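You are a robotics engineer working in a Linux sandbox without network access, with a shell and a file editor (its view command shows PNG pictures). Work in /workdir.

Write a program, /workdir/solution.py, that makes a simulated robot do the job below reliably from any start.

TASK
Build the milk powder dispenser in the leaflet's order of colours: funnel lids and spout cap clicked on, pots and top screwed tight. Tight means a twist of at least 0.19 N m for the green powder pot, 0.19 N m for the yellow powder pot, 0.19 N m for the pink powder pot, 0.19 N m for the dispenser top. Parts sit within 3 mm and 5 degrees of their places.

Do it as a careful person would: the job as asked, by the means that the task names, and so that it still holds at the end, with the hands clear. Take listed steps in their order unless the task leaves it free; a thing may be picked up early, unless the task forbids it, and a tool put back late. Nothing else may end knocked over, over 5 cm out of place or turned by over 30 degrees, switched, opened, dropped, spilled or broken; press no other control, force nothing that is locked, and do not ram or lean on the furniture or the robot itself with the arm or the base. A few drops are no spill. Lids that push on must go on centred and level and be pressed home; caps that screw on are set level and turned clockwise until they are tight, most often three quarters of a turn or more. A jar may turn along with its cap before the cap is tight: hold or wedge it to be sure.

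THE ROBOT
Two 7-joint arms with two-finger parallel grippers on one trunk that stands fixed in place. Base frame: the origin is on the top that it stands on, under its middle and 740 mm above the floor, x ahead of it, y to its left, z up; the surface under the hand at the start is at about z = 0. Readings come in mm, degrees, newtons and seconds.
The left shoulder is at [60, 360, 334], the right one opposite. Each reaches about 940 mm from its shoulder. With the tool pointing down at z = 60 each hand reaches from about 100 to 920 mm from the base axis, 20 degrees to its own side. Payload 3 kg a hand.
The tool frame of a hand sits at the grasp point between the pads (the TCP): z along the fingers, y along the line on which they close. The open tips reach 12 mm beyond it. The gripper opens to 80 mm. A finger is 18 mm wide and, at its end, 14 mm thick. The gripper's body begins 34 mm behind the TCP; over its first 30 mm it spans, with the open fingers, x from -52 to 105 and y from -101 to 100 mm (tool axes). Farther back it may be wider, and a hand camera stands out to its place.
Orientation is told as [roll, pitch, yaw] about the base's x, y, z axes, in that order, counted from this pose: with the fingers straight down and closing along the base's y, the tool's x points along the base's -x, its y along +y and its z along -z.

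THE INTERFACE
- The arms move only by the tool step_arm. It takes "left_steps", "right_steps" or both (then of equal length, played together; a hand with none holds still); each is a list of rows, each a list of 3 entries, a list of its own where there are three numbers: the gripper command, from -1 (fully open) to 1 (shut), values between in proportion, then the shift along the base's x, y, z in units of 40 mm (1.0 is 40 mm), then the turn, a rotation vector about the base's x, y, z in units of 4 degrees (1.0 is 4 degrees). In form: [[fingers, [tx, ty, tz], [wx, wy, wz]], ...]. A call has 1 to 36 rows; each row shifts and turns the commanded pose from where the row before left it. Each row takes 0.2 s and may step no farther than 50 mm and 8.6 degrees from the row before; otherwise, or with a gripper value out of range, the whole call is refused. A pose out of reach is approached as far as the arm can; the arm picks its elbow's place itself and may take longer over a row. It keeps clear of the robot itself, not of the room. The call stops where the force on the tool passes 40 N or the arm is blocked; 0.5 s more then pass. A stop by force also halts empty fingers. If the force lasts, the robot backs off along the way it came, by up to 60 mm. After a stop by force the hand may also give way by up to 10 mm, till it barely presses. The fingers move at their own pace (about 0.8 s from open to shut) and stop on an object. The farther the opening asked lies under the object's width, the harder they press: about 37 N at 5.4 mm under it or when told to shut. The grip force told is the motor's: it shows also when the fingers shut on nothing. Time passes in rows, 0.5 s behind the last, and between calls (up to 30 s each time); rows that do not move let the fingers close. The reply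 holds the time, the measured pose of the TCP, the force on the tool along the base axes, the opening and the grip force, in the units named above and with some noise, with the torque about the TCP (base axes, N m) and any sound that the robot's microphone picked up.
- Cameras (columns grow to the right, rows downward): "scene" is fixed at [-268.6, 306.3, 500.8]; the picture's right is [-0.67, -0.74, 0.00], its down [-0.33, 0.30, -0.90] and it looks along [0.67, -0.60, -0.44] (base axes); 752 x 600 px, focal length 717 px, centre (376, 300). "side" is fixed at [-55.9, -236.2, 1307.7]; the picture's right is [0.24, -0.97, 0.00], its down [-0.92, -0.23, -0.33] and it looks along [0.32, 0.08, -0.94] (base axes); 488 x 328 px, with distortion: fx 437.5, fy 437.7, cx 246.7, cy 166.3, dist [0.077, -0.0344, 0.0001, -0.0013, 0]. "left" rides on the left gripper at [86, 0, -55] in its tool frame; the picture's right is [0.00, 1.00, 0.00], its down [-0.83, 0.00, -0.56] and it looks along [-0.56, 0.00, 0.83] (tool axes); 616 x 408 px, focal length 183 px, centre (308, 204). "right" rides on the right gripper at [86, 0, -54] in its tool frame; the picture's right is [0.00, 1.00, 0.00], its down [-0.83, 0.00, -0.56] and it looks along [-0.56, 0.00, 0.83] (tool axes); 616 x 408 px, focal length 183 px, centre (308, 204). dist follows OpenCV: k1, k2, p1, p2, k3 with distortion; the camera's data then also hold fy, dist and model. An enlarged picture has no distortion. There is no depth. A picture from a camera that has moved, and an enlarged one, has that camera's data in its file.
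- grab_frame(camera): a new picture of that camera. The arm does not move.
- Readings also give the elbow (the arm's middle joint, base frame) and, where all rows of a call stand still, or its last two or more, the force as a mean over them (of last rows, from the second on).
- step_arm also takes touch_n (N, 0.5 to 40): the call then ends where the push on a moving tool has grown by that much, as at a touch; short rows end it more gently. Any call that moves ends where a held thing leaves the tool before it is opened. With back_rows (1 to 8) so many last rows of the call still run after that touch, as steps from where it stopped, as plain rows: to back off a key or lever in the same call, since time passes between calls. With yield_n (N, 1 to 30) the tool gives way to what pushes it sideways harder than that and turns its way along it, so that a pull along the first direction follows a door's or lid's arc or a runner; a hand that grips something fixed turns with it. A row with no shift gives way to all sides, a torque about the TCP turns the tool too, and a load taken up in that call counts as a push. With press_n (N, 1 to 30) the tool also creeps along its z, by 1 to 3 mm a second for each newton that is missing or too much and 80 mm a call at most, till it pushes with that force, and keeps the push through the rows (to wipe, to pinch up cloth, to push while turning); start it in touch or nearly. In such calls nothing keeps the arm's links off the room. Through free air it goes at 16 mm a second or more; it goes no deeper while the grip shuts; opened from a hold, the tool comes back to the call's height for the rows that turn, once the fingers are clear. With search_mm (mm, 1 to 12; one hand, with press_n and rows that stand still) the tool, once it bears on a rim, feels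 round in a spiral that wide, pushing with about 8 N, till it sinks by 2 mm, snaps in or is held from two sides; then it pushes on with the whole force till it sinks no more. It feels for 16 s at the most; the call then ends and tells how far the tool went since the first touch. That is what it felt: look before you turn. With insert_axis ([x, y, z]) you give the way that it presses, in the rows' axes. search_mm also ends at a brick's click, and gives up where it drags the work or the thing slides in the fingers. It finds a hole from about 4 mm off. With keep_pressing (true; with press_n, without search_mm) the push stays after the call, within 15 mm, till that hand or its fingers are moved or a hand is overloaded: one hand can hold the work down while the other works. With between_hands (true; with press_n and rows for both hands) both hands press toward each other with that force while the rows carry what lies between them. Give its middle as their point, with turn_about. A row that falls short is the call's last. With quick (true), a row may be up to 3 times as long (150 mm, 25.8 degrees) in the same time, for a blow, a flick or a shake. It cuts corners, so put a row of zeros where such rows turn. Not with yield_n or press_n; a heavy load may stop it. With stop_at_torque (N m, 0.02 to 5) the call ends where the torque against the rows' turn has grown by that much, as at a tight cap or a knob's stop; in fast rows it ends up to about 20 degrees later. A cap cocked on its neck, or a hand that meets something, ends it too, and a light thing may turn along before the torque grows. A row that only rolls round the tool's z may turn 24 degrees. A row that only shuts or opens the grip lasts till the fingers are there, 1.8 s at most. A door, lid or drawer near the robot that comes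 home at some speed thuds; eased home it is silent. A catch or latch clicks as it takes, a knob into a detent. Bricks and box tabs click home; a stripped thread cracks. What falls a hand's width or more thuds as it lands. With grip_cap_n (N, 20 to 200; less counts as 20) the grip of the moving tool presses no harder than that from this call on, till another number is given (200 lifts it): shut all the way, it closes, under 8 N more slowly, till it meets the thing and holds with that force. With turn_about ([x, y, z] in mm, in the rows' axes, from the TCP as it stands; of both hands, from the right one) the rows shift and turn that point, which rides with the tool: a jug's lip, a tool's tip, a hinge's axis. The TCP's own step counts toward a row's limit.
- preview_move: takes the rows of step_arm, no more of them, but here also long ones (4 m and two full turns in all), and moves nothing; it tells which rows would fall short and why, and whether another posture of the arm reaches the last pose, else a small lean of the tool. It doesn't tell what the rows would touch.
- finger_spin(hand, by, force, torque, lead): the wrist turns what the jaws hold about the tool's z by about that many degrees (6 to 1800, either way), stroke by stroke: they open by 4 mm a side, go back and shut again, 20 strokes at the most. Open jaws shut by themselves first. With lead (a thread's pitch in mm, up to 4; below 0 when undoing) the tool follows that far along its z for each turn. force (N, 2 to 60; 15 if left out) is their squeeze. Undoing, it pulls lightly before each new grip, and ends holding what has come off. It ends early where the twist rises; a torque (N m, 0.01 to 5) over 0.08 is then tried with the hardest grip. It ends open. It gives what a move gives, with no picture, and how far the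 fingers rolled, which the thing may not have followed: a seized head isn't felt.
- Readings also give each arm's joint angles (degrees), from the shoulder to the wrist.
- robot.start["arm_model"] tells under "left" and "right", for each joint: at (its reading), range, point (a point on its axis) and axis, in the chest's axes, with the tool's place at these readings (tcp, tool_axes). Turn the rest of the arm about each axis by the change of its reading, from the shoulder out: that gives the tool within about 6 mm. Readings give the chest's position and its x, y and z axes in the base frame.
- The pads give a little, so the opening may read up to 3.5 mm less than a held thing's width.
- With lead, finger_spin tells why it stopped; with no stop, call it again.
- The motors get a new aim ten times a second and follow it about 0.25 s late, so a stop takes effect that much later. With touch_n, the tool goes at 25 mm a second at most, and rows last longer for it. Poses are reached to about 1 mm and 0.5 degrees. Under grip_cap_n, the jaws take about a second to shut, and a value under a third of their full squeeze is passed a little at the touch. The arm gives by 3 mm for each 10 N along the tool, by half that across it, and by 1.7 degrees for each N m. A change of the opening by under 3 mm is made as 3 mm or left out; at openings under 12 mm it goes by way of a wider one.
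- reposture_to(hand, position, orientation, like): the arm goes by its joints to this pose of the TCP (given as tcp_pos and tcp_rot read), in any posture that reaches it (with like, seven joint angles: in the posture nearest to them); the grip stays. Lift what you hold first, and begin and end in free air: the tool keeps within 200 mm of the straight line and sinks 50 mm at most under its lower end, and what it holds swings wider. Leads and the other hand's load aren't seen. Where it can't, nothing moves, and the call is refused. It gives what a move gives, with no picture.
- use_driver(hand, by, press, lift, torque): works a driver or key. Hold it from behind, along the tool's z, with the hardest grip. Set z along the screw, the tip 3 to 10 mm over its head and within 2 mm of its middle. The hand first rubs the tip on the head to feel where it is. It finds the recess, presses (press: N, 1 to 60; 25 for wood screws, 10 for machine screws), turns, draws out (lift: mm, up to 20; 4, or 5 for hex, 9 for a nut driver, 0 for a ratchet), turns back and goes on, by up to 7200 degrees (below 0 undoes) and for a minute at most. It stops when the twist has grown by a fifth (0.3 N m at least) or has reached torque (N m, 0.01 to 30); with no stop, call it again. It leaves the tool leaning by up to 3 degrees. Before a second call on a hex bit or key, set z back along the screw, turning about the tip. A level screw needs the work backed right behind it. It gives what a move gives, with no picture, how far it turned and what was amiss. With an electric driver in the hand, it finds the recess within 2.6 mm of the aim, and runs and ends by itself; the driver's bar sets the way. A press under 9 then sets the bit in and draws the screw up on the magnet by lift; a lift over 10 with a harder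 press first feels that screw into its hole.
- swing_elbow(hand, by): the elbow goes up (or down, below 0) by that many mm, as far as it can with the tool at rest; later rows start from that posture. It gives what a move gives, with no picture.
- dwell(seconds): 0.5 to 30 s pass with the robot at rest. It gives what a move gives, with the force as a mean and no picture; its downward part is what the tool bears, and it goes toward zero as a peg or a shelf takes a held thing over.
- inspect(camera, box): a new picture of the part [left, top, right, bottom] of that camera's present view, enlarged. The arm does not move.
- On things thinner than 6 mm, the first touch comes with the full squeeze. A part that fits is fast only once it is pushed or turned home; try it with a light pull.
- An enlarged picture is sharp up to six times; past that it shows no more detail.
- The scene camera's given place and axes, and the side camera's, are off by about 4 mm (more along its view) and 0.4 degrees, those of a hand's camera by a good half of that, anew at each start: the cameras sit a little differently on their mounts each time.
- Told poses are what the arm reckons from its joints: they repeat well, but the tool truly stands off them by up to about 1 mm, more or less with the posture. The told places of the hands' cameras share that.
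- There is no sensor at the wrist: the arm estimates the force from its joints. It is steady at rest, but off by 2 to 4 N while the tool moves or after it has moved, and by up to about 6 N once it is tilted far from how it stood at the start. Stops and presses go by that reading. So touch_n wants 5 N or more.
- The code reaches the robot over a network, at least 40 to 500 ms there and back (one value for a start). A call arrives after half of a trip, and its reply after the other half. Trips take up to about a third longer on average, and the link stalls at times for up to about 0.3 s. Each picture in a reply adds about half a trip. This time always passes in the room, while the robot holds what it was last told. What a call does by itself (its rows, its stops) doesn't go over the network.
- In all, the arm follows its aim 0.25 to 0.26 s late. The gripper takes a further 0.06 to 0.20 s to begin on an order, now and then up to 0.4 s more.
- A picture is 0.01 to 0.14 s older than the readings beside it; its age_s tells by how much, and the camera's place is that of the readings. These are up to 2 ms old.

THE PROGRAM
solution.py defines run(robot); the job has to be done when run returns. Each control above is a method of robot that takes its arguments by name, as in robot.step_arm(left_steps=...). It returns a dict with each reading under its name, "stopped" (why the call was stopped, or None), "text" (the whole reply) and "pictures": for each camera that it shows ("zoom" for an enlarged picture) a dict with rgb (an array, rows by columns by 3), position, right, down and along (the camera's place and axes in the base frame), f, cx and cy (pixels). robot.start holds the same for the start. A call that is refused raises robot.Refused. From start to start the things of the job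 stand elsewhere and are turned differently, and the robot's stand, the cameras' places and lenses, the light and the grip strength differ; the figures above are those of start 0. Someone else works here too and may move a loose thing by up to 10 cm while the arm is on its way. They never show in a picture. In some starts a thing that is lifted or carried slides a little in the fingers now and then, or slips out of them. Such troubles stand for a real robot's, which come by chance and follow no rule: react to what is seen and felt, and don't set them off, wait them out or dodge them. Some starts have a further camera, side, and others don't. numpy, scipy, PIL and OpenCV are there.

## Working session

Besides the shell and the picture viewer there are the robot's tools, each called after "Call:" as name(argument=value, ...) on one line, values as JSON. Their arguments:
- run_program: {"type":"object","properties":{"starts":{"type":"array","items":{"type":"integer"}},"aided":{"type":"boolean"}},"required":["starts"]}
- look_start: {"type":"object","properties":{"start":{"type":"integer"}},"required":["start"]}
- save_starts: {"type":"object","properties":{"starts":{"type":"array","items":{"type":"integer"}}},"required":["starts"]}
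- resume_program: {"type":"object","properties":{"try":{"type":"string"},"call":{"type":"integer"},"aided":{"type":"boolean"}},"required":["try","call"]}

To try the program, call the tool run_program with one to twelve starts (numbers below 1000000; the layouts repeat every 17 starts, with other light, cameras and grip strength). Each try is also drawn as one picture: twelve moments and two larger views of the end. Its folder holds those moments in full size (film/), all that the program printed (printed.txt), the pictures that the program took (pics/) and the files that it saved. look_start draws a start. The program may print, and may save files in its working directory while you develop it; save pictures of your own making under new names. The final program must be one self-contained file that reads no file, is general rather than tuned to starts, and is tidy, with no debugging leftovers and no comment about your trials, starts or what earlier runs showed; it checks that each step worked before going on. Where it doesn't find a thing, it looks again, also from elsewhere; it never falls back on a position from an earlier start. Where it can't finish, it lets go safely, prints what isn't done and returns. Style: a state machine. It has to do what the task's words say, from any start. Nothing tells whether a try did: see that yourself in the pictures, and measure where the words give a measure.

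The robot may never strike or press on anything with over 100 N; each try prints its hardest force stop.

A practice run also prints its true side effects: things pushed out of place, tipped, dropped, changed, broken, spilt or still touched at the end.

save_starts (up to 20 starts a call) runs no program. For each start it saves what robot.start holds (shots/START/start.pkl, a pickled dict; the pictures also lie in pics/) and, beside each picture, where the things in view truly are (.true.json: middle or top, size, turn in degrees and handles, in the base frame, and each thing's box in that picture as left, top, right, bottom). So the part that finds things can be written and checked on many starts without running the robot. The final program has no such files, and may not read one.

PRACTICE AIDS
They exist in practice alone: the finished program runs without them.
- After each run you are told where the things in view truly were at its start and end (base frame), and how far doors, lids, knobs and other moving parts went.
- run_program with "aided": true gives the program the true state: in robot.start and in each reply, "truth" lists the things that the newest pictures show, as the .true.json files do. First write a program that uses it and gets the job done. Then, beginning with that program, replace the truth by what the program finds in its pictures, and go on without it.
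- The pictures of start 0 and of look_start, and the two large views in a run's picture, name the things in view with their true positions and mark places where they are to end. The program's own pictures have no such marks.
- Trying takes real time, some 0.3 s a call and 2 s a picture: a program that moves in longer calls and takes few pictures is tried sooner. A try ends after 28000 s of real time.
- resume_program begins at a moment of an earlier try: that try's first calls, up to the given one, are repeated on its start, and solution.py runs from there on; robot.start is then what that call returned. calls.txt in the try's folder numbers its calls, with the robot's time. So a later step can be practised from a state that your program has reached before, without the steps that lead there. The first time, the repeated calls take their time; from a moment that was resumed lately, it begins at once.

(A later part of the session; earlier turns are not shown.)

Call:
run_program(starts=[115,116,117,118,119,120,121,122,123,124,125,126])

```text
start 115: the program ran to its end; ended at 1900 s after 971 calls; force stops 0; side effects: none; picture: runs/041_start115/film.png
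truly, at the start (base frame, mm): blue powder pot middle [261.0, -145.0, 26.0], turned 72.0 degrees; blue funnel lid middle [144.0, -191.0, 12.0], turned 83.0 degrees; green powder pot middle [381.0, -297.0, 26.0], turned 51.0 degrees; green funnel lid middle [305.0, -6.0, 12.0], turned -179.0 degrees; yellow powder pot middle [100.0, 83.0, 26.0], turned -154.0 degrees; yellow funnel lid middle [217.0, 70.0, 12.0], turned -60.0 degrees; pink powder pot middle [594.0, -471.0, 26.0], turned -54.0 degrees; pink funnel lid middle [496.0, -367.0, 12.0], turned -33.0 degrees; spout cap middle [232.0, -251.0, 6.0], turned -48.0 degrees; dispenser top middle [37.0, 158.0, 14.0], turned -15.0 degrees; dispenser leaflet middle [496.0, 60.0, 133.0], turned -48.0 degrees
truly, at the end (base frame, mm): blue powder pot middle [460.0, -198.0, 26.0], turned 102.0 degrees; blue funnel lid middle [460.0, -198.0, 58.0], turned -52.0 degrees; green powder pot middle [460.0, -198.0, 80.0], turned 8.0 degrees; green funnel lid middle [460.0, -198.0, 112.0], turned 1.0 degrees; yellow powder pot middle [460.0, -198.0, 134.0], turned -83.0 degrees; yellow funnel lid middle [460.0, -198.0, 166.0], turned 149.0 degrees; pink powder pot middle [634.0, -348.0, 29.0], turned -43.0 degrees; pink funnel lid middle [496.0, -367.0, 12.0], turned -33.0 degrees; spout cap middle [232.0, -251.0, 6.0], turned -48.0 degrees; dispenser top middle [37.0, 158.0, 14.0], turned -15.0 degrees; dispenser leaflet middle [496.0, 60.0, 133.0], turned -48.0 degrees
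put_down: the left hand was stopped: stopped in row 5 (left hand): the held thing left the tool; the commanded pose is now the measured one
carry: the right hand was stopped: stopped in row 7 (right hand): the held thing left the tool; the commanded pose is now the measured one
carry: the left hand was stopped: stopped in row 6 (left hand): the held thing left the tool; the commanded pose is now the measured one
carry: the right hand was stopped: stopped in row 7 (right hand): the held thing left the tool; the commanded pose is now the measured one
decide: the work does not get on
decide: the work does not get on
decide: the work does not get on
decide: the work does not get on
decide: the work does not get on
decide: the work does not get on
decide: the work does not get on
decide: the work does not get on
decide: the work does not get on
decide: the work does not get on
decide: the work does not get on
decide: the work does not get on
decide: the work does not get on
decide: the work does not get on
decide: the work does not get on
Not done: pink powder pot, pink funnel lid, spout cap, dispenser top

start 116: the program ran to its end; ended at 832 s after 538 calls; force stops 0; side effects: none; picture: runs/041_start116/film.png
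truly, at the start (base frame, mm): blue powder pot middle [220.0, -203.0, 26.0], turned 117.0 degrees; blue funnel lid middle [-109.0, 191.0, 12.0], turned -141.0 degrees; green powder pot middle [489.0, -274.0, 26.0], turned -114.0 degrees; green funnel lid middle [479.0, -105.0, 12.0], turned -28.0 degrees; yellow powder pot middle [117.0, 78.0, 26.0], turned -51.0 degrees; yellow funnel lid middle [273.0, 113.0, 12.0], turned 10.0 degrees; pink powder pot middle [586.0, -365.0, 26.0], turned 30.0 degrees; pink funnel lid middle [271.0, -342.0, 12.0], turned -140.0 degrees; spout cap middle [388.0, -245.0, 6.0], turned 75.0 degrees; dispenser top middle [190.0, -4.0, 14.0], turned -83.0 degrees; dispenser leaflet middle [515.0, 116.0, 133.0], turned -43.0 degrees
truly, at the end (base frame, mm): blue powder pot middle [361.0, -116.0, 26.0], turned -121.0 degrees; blue funnel lid middle [361.0, -116.0, 58.0], turned 61.0 degrees; green powder pot middle [361.0, -116.0, 80.0], turned -44.0 degrees; green funnel lid middle [361.0, -116.0, 112.0], turned -62.0 degrees; yellow powder pot middle [361.0, -116.0, 134.0], turned -123.0 degrees; yellow funnel lid middle [361.0, -116.0, 166.0], turned 149.0 degrees; pink powder pot middle [361.0, -116.0, 189.0], turned -143.0 degrees; pink funnel lid middle [361.0, -116.0, 221.0], turned 150.0 degrees; spout cap middle [361.0, -116.0, 233.0], turned -42.0 degrees; dispenser top middle [361.0, -116.0, 231.0], turned 146.0 degrees; dispenser leaflet middle [516.0, 117.0, 133.0], turned -43.0 degrees
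grasp: the right hand was stopped: stopped in row 5 (right hand): the held thing left the tool; the commanded pose is now the measured one
The dispenser is built.

start 117: the program ran to its end; ended at 1000 s after 850 calls; force stops 0; side effects: none; picture: runs/041_start117/film.png
truly, at the start (base frame, mm): blue powder pot middle [217.0, -60.0, 26.0], turned -115.0 degrees; blue funnel lid middle [510.0, 345.0, 12.0], turned -80.0 degrees; green powder pot middle [257.0, -317.0, 26.0], turned -165.0 degrees; green funnel lid middle [350.0, -178.0, 12.0], turned -73.0 degrees; yellow powder pot middle [295.0, 340.0, 26.0], turned 45.0 degrees; yellow funnel lid middle [405.0, -87.0, 12.0], turned 120.0 degrees; pink powder pot middle [382.0, -330.0, 26.0], turned 97.0 degrees; pink funnel lid middle [144.0, -178.0, 12.0], turned 45.0 degrees; spout cap middle [346.0, 99.0, 6.0], turned -85.0 degrees; dispenser top middle [184.0, 83.0, 14.0], turned 5.0 degrees; dispenser leaflet middle [601.0, -105.0, 133.0], turned -96.0 degrees
truly, at the end (base frame, mm): blue powder pot middle [442.0, 176.0, 26.0], turned 82.0 degrees; blue funnel lid middle [442.0, 176.0, 58.0], turned -6.0 degrees; green powder pot middle [442.0, 176.0, 80.0], turned -171.0 degrees; green funnel lid middle [442.0, 176.0, 112.0], turned 90.0 degrees; yellow powder pot middle [442.0, 176.0, 134.0], turned 144.0 degrees; yellow funnel lid middle [442.0, 176.0, 166.0], turned -93.0 degrees; pink powder pot middle [442.0, 176.0, 188.0], turned 3.0 degrees; pink funnel lid middle [442.0, 176.0, 220.0], turned 6.0 degrees; spout cap middle [442.0, 176.0, 232.0], turned 175.0 degrees; dispenser top middle [442.0, 176.0, 231.0], turned 71.0 degrees; dispenser leaflet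 middle [601.0, -105.0, 133.0], turned -96.0 degrees
carry: the left hand was stopped: stopped in row 11 (left hand): the held thing left the tool; the commanded pose is now the measured one
carry: the left hand was stopped: stopped in row 6 (left hand): the held thing left the tool; the commanded pose is now the measured one
The dispenser is built.

start 118: the program ran to its end; ended at 771 s after 508 calls; force stops 0; side effects: none; picture: runs/041_start118/film.png
truly, at the start (base frame, mm): blue powder pot middle [202.0, -259.0, 26.0], turned -75.0 degrees; blue funnel lid middle [120.0, 160.0, 12.0], turned 118.0 degrees; green powder pot middle [584.0, -469.0, 26.0], turned 105.0 degrees; green funnel lid middle [400.0, -243.0, 12.0], turned -154.0 degrees; yellow powder pot middle [240.0, 71.0, 26.0], turned -14.0 degrees; yellow funnel lid middle [489.0, -159.0, 12.0], turned -139.0 degrees; pink powder pot middle [343.0, -54.0, 26.0], turned -110.0 degrees; pink funnel lid middle [496.0, -291.0, 12.0], turned 121.0 degrees; spout cap middle [298.0, -250.0, 6.0], turned 84.0 degrees; dispenser top middle [137.0, -50.0, 14.0], turned 81.0 degrees; dispenser leaflet middle [477.0, 122.0, 133.0], turned -35.0 degrees
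truly, at the end (base frame, mm): blue powder pot middle [579.0, -182.0, 26.0], turned -133.0 degrees; blue funnel lid middle [579.0, -182.0, 58.0], turned -116.0 degrees; green powder pot middle [579.0, -182.0, 80.0], turned -38.0 degrees; green funnel lid middle [579.0, -182.0, 112.0], turned 129.0 degrees; yellow powder pot middle [579.0, -182.0, 134.0], turned 165.0 degrees; yellow funnel lid middle [579.0, -182.0, 166.0], turned -2.0 degrees; pink powder pot middle [579.0, -182.0, 188.0], turned 110.0 degrees; pink funnel lid middle [579.0, -182.0, 220.0], turned 20.0 degrees; spout cap middle [579.0, -182.0, 232.0], turned -102.0 degrees; dispenser top middle [579.0, -182.0, 231.0], turned 176.0 degrees
The dispenser is built.

start 119: the program ran to its end; ended at 734 s after 483 calls; force stops 0; side effects: none; picture: runs/041_start119/film.png
truly, at the start (base frame, mm): blue powder pot middle [484.0, -239.0, 26.0], turned 4.0 degrees; blue funnel lid middle [213.0, 66.0, 12.0], turned -110.0 degrees; green powder pot middle [513.0, -357.0, 26.0], turned 35.0 degrees; green funnel lid middle [256.0, -172.0, 12.0], turned 108.0 degrees; yellow powder pot middle [170.0, -89.0, 26.0], turned -77.0 degrees; yellow funnel lid middle [423.0, -136.0, 12.0], turned 23.0 degrees; pink powder pot middle [336.0, -23.0, 26.0], turned -119.0 degrees; pink funnel lid middle [370.0, -409.0, 12.0], turned -148.0 degrees; spout cap middle [278.0, -360.0, 6.0], turned 124.0 degrees; dispenser top middle [312.0, -276.0, 14.0], turned 163.0 degrees; dispenser leaflet middle [505.0, 90.0, 133.0], turned -49.0 degrees
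truly, at the end (base frame, mm): blue powder pot middle [488.0, -243.0, 26.0], turned 13.0 degrees; blue funnel lid middle [488.0, -243.0, 58.0], turned -140.0 degrees; green powder pot middle [488.0, -243.0, 80.0], turned -68.0 degrees; green funnel lid middle [488.0, -243.0, 112.0], turned 158.0 degrees; yellow powder pot middle [488.0, -243.0, 134.0], turned 140.0 degrees; yellow funnel lid middle [488.0, -243.0, 166.0], turned 10.0 degrees; pink powder pot middle [488.0, -243.0, 188.0], turned -55.0 degrees; pink funnel lid middle [488.0, -243.0, 220.0], turned -47.0 degrees; spout cap middle [488.0, -243.0, 232.0], turned 0.0 degrees; dispenser top middle [488.0, -243.0, 231.0], turned 144.0 degrees
carry: the right hand was stopped: stopped in row 5 (right hand): the held thing left the tool; the commanded pose is now the measured one
The dispenser is built.

start 120: the program ran to its end; ended at 900 s after 500 calls; force stops 0; side effects: none; picture: runs/041_start120/film.png
truly, at the start (base frame, mm): blue powder pot middle [202.0, -92.0, 26.0], turned -131.0 degrees; blue funnel lid middle [310.0, -314.0, 12.0], turned 175.0 degrees; green powder pot middle [455.0, -479.0, 26.0], turned 62.0 degrees; green funnel lid middle [404.0, -169.0, 12.0], turned -51.0 degrees; yellow powder pot middle [58.0, 98.0, 26.0], turned -75.0 degrees; yellow funnel lid middle [176.0, -213.0, 12.0], turned 51.0 degrees; pink powder pot middle [517.0, -219.0, 26.0], turned 24.0 degrees; pink funnel lid middle [368.0, -408.0, 12.0], turned 152.0 degrees; spout cap middle [106.0, 38.0, 6.0], turned -113.0 degrees; dispenser top middle [247.0, 59.0, 14.0], turned 28.0 degrees; dispenser leaflet middle [498.0, 93.0, 133.0], turned -58.0 degrees
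truly, at the end (base frame, mm): blue powder pot middle [388.0, -280.0, 26.0], turned -151.0 degrees; blue funnel lid middle [388.0, -280.0, 58.0], turned -22.0 degrees; green powder pot middle [388.0, -280.0, 80.0], turned -167.0 degrees; green funnel lid middle [388.0, -280.0, 112.0], turned 165.0 degrees; yellow powder pot middle [388.0, -280.0, 134.0], turned -144.0 degrees; yellow funnel lid middle [388.0, -280.0, 166.0], turned 0.0 degrees; pink powder pot middle [388.0, -280.0, 188.0], turned -27.0 degrees; pink funnel lid middle [388.0, -280.0, 220.0], turned 98.0 degrees; spout cap middle [388.0, -280.0, 232.0], turned 175.0 degrees; dispenser top middle [388.0, -280.0, 231.0], turned -26.0 degrees; dispenser leaflet middle [498.0, 93.0, 133.0], turned -58.0 degrees
The dispenser is built.

start 121: the program ran to its end; ended at 933 s after 493 calls; force stops 0; side effects: none; picture: runs/041_start121/film.png
truly, at the start (base frame, mm): blue powder pot middle [154.0, -219.0, 26.0], turned 64.0 degrees; blue funnel lid middle [273.0, 65.0, 12.0], turned -50.0 degrees; green powder pot middle [476.0, -384.0, 26.0], turned -157.0 degrees; green funnel lid middle [262.0, -280.0, 12.0], turned -165.0 degrees; yellow powder pot middle [156.0, -10.0, 26.0], turned 64.0 degrees; yellow funnel lid middle [230.0, -173.0, 12.0], turned 56.0 degrees; pink powder pot middle [320.0, -66.0, 26.0], turned -3.0 degrees; pink funnel lid middle [436.0, -252.0, 12.0], turned -172.0 degrees; spout cap middle [73.0, -157.0, 6.0], turned -119.0 degrees; dispenser top middle [318.0, -213.0, 14.0], turned 46.0 degrees; dispenser leaflet middle [592.0, 16.0, 133.0], turned -54.0 degrees
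truly, at the end (base frame, mm): blue powder pot middle [439.0, -124.0, 26.0], turned 49.0 degrees; blue funnel lid middle [439.0, -124.0, 58.0], turned 157.0 degrees; green powder pot middle [439.0, -124.0, 80.0], turned 117.0 degrees; green funnel lid middle [439.0, -124.0, 112.0], turned -154.0 degrees; yellow powder pot middle [439.0, -124.0, 134.0], turned -134.0 degrees; yellow funnel lid middle [439.0, -124.0, 166.0], turned 57.0 degrees; pink powder pot middle [439.0, -124.0, 188.0], turned -122.0 degrees; pink funnel lid middle [439.0, -124.0, 220.0], turned 104.0 degrees; spout cap middle [439.0, -124.0, 232.0], turned -160.0 degrees; dispenser top middle [439.0, -124.0, 231.0], turned -52.0 degrees; dispenser leaflet middle [592.0, 16.0, 133.0], turned -54.0 degrees
grasp: the right fingers shut to 0.0 mm, not 18.5
The dispenser is built.

start 122: the program ran to its end; ended at 792 s after 486 calls; force stops 0; side effects: none; picture: runs/041_start122/film.png
truly, at the start (base frame, mm): blue powder pot middle [489.0, -266.0, 26.0], turned 75.0 degrees; blue funnel lid middle [229.0, 159.0, 12.0], turned 69.0 degrees; green powder pot middle [620.0, -551.0, 26.0], turned -151.0 degrees; green funnel lid middle [327.0, -251.0, 12.0], turned -62.0 degrees; yellow powder pot middle [127.0, -212.0, 26.0], turned 155.0 degrees; yellow funnel lid middle [201.0, -96.0, 12.0], turned -152.0 degrees; pink powder pot middle [424.0, -356.0, 26.0], turned 19.0 degrees; pink funnel lid middle [490.0, -472.0, 12.0], turned 84.0 degrees; spout cap middle [418.0, -178.0, 6.0], turned -39.0 degrees; dispenser top middle [142.0, 5.0, 14.0], turned -92.0 degrees; dispenser leaflet middle [536.0, -5.0, 133.0], turned -43.0 degrees
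truly, at the end (base frame, mm): blue powder pot middle [491.0, -263.0, 26.0], turned 161.0 degrees; blue funnel lid middle [491.0, -263.0, 58.0], turned 121.0 degrees; green powder pot middle [491.0, -263.0, 80.0], turned -43.0 degrees; green funnel lid middle [491.0, -263.0, 112.0], turned 28.0 degrees; yellow powder pot middle [491.0, -263.0, 134.0], turned -54.0 degrees; yellow funnel lid middle [491.0, -263.0, 166.0], turned -154.0 degrees; pink powder pot middle [491.0, -263.0, 189.0], turned 154.0 degrees; pink funnel lid middle [491.0, -263.0, 221.0], turned -1.0 degrees; spout cap middle [491.0, -263.0, 233.0], turned -170.0 degrees; dispenser top middle [491.0, -263.0, 231.0], turned -30.0 degrees
carry: the right hand was stopped: stopped in row 14 (right hand): the held thing left the tool; the commanded pose is now the measured one
The dispenser is built.

start 123: the program ran to its end; ended at 835 s after 478 calls; force stops 0; side effects: none; picture: runs/041_start123/film.png
truly, at the start (base frame, mm): blue powder pot middle [41.0, -168.0, 26.0], turned 31.0 degrees; blue funnel lid middle [332.0, -184.0, 12.0], turned -180.0 degrees; green powder pot middle [290.0, -345.0, 26.0], turned -118.0 degrees; green funnel lid middle [130.0, -45.0, 12.0], turned 75.0 degrees; yellow powder pot middle [207.0, 217.0, 26.0], turned -27.0 degrees; yellow funnel lid middle [528.0, 117.0, 12.0], turned 130.0 degrees; pink powder pot middle [309.0, -97.0, 26.0], turned 115.0 degrees; pink funnel lid middle [231.0, -232.0, 12.0], turned -124.0 degrees; spout cap middle [415.0, -194.0, 6.0], turned -113.0 degrees; dispenser top middle [175.0, 49.0, 14.0], turned 106.0 degrees; dispenser leaflet middle [587.0, -245.0, 133.0], turned -87.0 degrees
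truly, at the end (base frame, mm): blue powder pot middle [383.0, 0.0, 26.0], turned 117.0 degrees; blue funnel lid middle [383.0, 0.0, 58.0], turned -128.0 degrees; green powder pot middle [383.0, 0.0, 80.0], turned -142.0 degrees; green funnel lid middle [383.0, 0.0, 112.0], turned 166.0 degrees; yellow powder pot middle [383.0, 0.0, 134.0], turned -27.0 degrees; yellow funnel lid middle [383.0, 0.0, 166.0], turned -8.0 degrees; pink powder pot middle [383.0, 0.0, 188.0], turned -128.0 degrees; pink funnel lid middle [383.0, 0.0, 220.0], turned -179.0 degrees; spout cap middle [383.0, 0.0, 232.0], turned 165.0 degrees; dispenser top middle [383.0, 0.0, 231.0], turned -11.0 degrees; dispenser leaflet middle [587.0, -245.0, 133.0], turned -87.0 degrees
The dispenser is built.

start 124: the program ran to its end; ended at 740 s after 435 calls; force stops 11, the hardest at 49 N; side effects: none; picture: runs/041_start124/film.png
truly, at the start (base frame, mm): blue powder pot middle [283.0, -322.0, 26.0], turned 49.0 degrees; blue funnel lid middle [167.0, -243.0, 12.0], turned 141.0 degrees; green powder pot middle [627.0, -363.0, 26.0], turned -107.0 degrees; green funnel lid middle [419.0, -248.0, 12.0], turned 138.0 degrees; yellow powder pot middle [142.0, 113.0, 26.0], turned -106.0 degrees; yellow funnel lid middle [169.0, -23.0, 12.0], turned 89.0 degrees; pink powder pot middle [401.0, -87.0, 26.0], turned -154.0 degrees; pink funnel lid middle [580.0, -263.0, 12.0], turned -61.0 degrees; spout cap middle [273.0, -108.0, 6.0], turned -106.0 degrees; dispenser top middle [321.0, -209.0, 14.0], turned -58.0 degrees; dispenser leaflet middle [493.0, 57.0, 133.0], turned -42.0 degrees
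truly, at the end (base frame, mm): blue powder pot middle [376.0, -324.0, 26.0], turned -118.0 degrees; blue funnel lid middle [377.0, -323.0, 59.0], turned -110.0 degrees; green powder pot middle [377.0, -323.0, 81.0], turned -57.0 degrees; green funnel lid middle [419.0, -248.0, 12.0], turned 138.0 degrees; yellow powder pot middle [142.0, 113.0, 26.0], turned -106.0 degrees; yellow funnel lid middle [169.0, -23.0, 12.0], turned 89.0 degrees; pink powder pot middle [401.0, -87.0, 26.0], turned -154.0 degrees; pink funnel lid middle [580.0, -263.0, 12.0], turned -61.0 degrees; spout cap middle [273.0, -108.0, 6.0], turned -106.0 degrees; dispenser top middle [321.0, -209.0, 14.0], turned -58.0 degrees; dispenser leaflet middle [493.0, 57.0, 133.0], turned -42.0 degrees
hand): the force on the tool passed its limit at 44 N (the readings are from after the stop); the commanded pose is now the measured one
screw: the right hand was stopped: stopped in row 3 (right hand): the force on the tool passed its limit at 43 N (the readings are from after the stop); the commanded pose is now the measured one
screw: the right hand was stopped: stopped in row 3 (right hand): the force on the tool passed its limit at 46 N (the readings are from after the stop); the commanded pose is now the measured one
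screw: the right hand was stopped: stopped in row 3 (right hand): the force on the tool passed its limit at 44 N (the readings are from after the stop); the commanded pose is now the measured one
screw: the right hand was stopped: stopped in row 3 (right hand): the force on the tool passed its limit at 44 N (the readings are from after the stop); the commanded pose is now the measured one
screw: the right hand was stopped: stopped in row 3 (right hand): the force on the tool passed its limit at 44 N (the readings are from after the stop); the commanded pose is now the measured one
screw: the right hand was stopped: stopped in row 2 (right hand): the force on the tool passed its limit at 40 N (the readings are from after the stop); the commanded pose is now the measured one
screw: the right hand was stopped: stopped in row 3 (right hand): the force on the tool passed its limit at 44 N (the readings are from after the stop); the commanded pose is now the measured one
screw: the right hand was stopped: stopped in row 3 (right hand): the force on the tool passed its limit at 49 N (the readings are from after the stop); the commanded pose is now the measured one
screw: the right hand was stopped: stopped in row 3 (right hand): the force on the tool passed its limit at 46 N (the readings are from after the stop); the commanded pose is now the measured one
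tighten: the left fingers shut to 51.9 mm, not 57.0
tighten: the left fingers shut to 51.5 mm, not 57.0
tighten: the left fingers shut to 51.9 mm, not 57.0
screw: the right hand was stopped: stopped in row 3 (right hand): the force on the tool passed its limit at 40 N (the readings are from after the stop); the commanded pose is now the measured one
tighten: the left fingers shut to 51.5 mm, not 57.0
tighten: the left fingers shut to 51.5 mm, not 57.0
Not done: green powder pot, green funnel lid, yellow powder pot, yellow funnel lid, pink powder pot, pink funnel lid, spout cap, dispenser top

start 125: the program ran to its end; ended at 909 s after 526 calls; force stops 0; side effects: none; picture: runs/041_start125/film.png
truly, at the start (base frame, mm): blue powder pot middle [346.0, -264.0, 26.0], turned 62.0 degrees; blue funnel lid middle [188.0, -156.0, 12.0], turned 41.0 degrees; green powder pot middle [437.0, -442.0, 26.0], turned -85.0 degrees; green funnel lid middle [292.0, -352.0, 12.0], turned -123.0 degrees; yellow powder pot middle [192.0, 84.0, 26.0], turned -165.0 degrees; yellow funnel lid middle [62.0, 180.0, 12.0], turned 125.0 degrees; pink powder pot middle [519.0, -294.0, 26.0], turned -1.0 degrees; pink funnel lid middle [645.0, -478.0, 12.0], turned -131.0 degrees; spout cap middle [264.0, -170.0, 6.0], turned 132.0 degrees; dispenser top middle [407.0, -172.0, 14.0], turned 86.0 degrees; dispenser leaflet middle [527.0, 7.0, 133.0], turned -44.0 degrees
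truly, at the end (base frame, mm): blue powder pot middle [298.0, -57.0, 26.0], turned 163.0 degrees; blue funnel lid middle [298.0, -57.0, 58.0], turned -121.0 degrees; green powder pot middle [298.0, -57.0, 80.0], turned -20.0 degrees; green funnel lid middle [298.0, -57.0, 112.0], turned 106.0 degrees; yellow powder pot middle [298.0, -57.0, 134.0], turned -132.0 degrees; yellow funnel lid middle [298.0, -57.0, 166.0], turned -151.0 degrees; pink powder pot middle [298.0, -57.0, 188.0], turned -153.0 degrees; pink funnel lid middle [298.0, -57.0, 220.0], turned -169.0 degrees; spout cap middle [298.0, -57.0, 232.0], turned 80.0 degrees; dispenser top middle [298.0, -57.0, 231.0], turned -87.0 degrees; dispenser leaflet middle [527.0, 7.0, 133.0], turned -44.0 degrees
The dispenser is built.

start 126: the program ran to its end; ended at 852 s after 551 calls; force stops 0; side effects: none; picture: runs/041_start126/film.png
truly, at the start (base frame, mm): blue powder pot middle [240.0, -269.0, 26.0], turned -34.0 degrees; blue funnel lid middle [-114.0, 136.0, 12.0], turned 19.0 degrees; green powder pot middle [502.0, -185.0, 26.0], turned -9.0 degrees; green funnel lid middle [416.0, -331.0, 12.0], turned -6.0 degrees; yellow powder pot middle [152.0, 68.0, 26.0], turned 128.0 degrees; yellow funnel lid middle [300.0, -128.0, 12.0], turned 20.0 degrees; pink powder pot middle [299.0, -1.0, 26.0], turned -32.0 degrees; pink funnel lid middle [352.0, -207.0, 12.0], turned 136.0 degrees; spout cap middle [93.0, -202.0, 6.0], turned -15.0 degrees; dispenser top middle [194.0, -167.0, 14.0], turned 136.0 degrees; dispenser leaflet middle [592.0, 14.0, 133.0], turned -37.0 degrees
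truly, at the end (base frame, mm): blue powder pot middle [426.0, -99.0, 26.0], turned 84.0 degrees; blue funnel lid middle [426.0, -99.0, 58.0], turned -41.0 degrees; green powder pot middle [426.0, -99.0, 80.0], turned -21.0 degrees; green funnel lid middle [426.0, -99.0, 112.0], turned 114.0 degrees; yellow powder pot middle [426.0, -99.0, 134.0], turned 158.0 degrees; yellow funnel lid middle [426.0, -99.0, 166.0], turned 176.0 degrees; pink powder pot middle [426.0, -99.0, 188.0], turned 50.0 degrees; pink funnel lid middle [426.0, -99.0, 220.0], turned -172.0 degrees; spout cap middle [426.0, -99.0, 232.0], turned -101.0 degrees; dispenser top middle [426.0, -99.0, 231.0], turned -9.0 degrees; dispenser leaflet middle [592.0, 14.0, 133.0], turned -37.0 degrees
take_stand: the left hand fell short
take_stand: the left hand fell short
take_stand: the left hand fell short
take_stand: the left hand fell short
put_down: the left hand was stopped: stopped in row 7 (left hand): the arm was blocked (arm near the robot's body); the commanded pose is now the measured one
The dispenser is built.
```

```bash
cd /workdir && ls && wc -l src/*.py solution.py && ls runs | tail -15 && cat runs/041_start115/printed.txt | head -80
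```

```text
pics
runs
shots
solution.py
src
start0
tmp
   108 src/00_head.py
   152 src/10_arm.py
   287 src/15_parts.py
   174 src/20_room.py
   108 src/30_rig.py
   322 src/40_plan.py
   155 src/45_view.py
   404 src/50_eyes.py
   593 src/60_job.py
  2288 solution.py
  4591 total
040_start41
040_start42
040_start44
041_start115
041_start116
041_start117
041_start118
041_start119
041_start120
041_start121
041_start122
041_start123
041_start124
041_start125
041_start126
put_down: the left hand was stopped: stopped in row 5 (left hand): the held thing left the tool; the commanded pose is now the measured one
carry: the right hand was stopped: stopped in row 7 (right hand): the held thing left the tool; the commanded pose is now the measured one
carry: the left hand was stopped: stopped in row 6 (left hand): the held thing left the tool; the commanded pose is now the measured one
carry: the right hand was stopped: stopped in row 7 (right hand): the held thing left the tool; the commanded pose is now the measured one
decide: the work does not get on
decide: the work does not get on
decide: the work does not get on
decide: the work does not get on
decide: the work does not get on
decide: the work does not get on
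decide: the work does not get on
decide: the work does not get on
decide: the work does not get on
decide: the work does not get on
decide: the work does not get on
decide: the work does not get on
decide: the work does not get on
decide: the work does not get on
decide: the work does not get on
Not done: pink powder pot, pink funnel lid, spout cap, dispenser top
```

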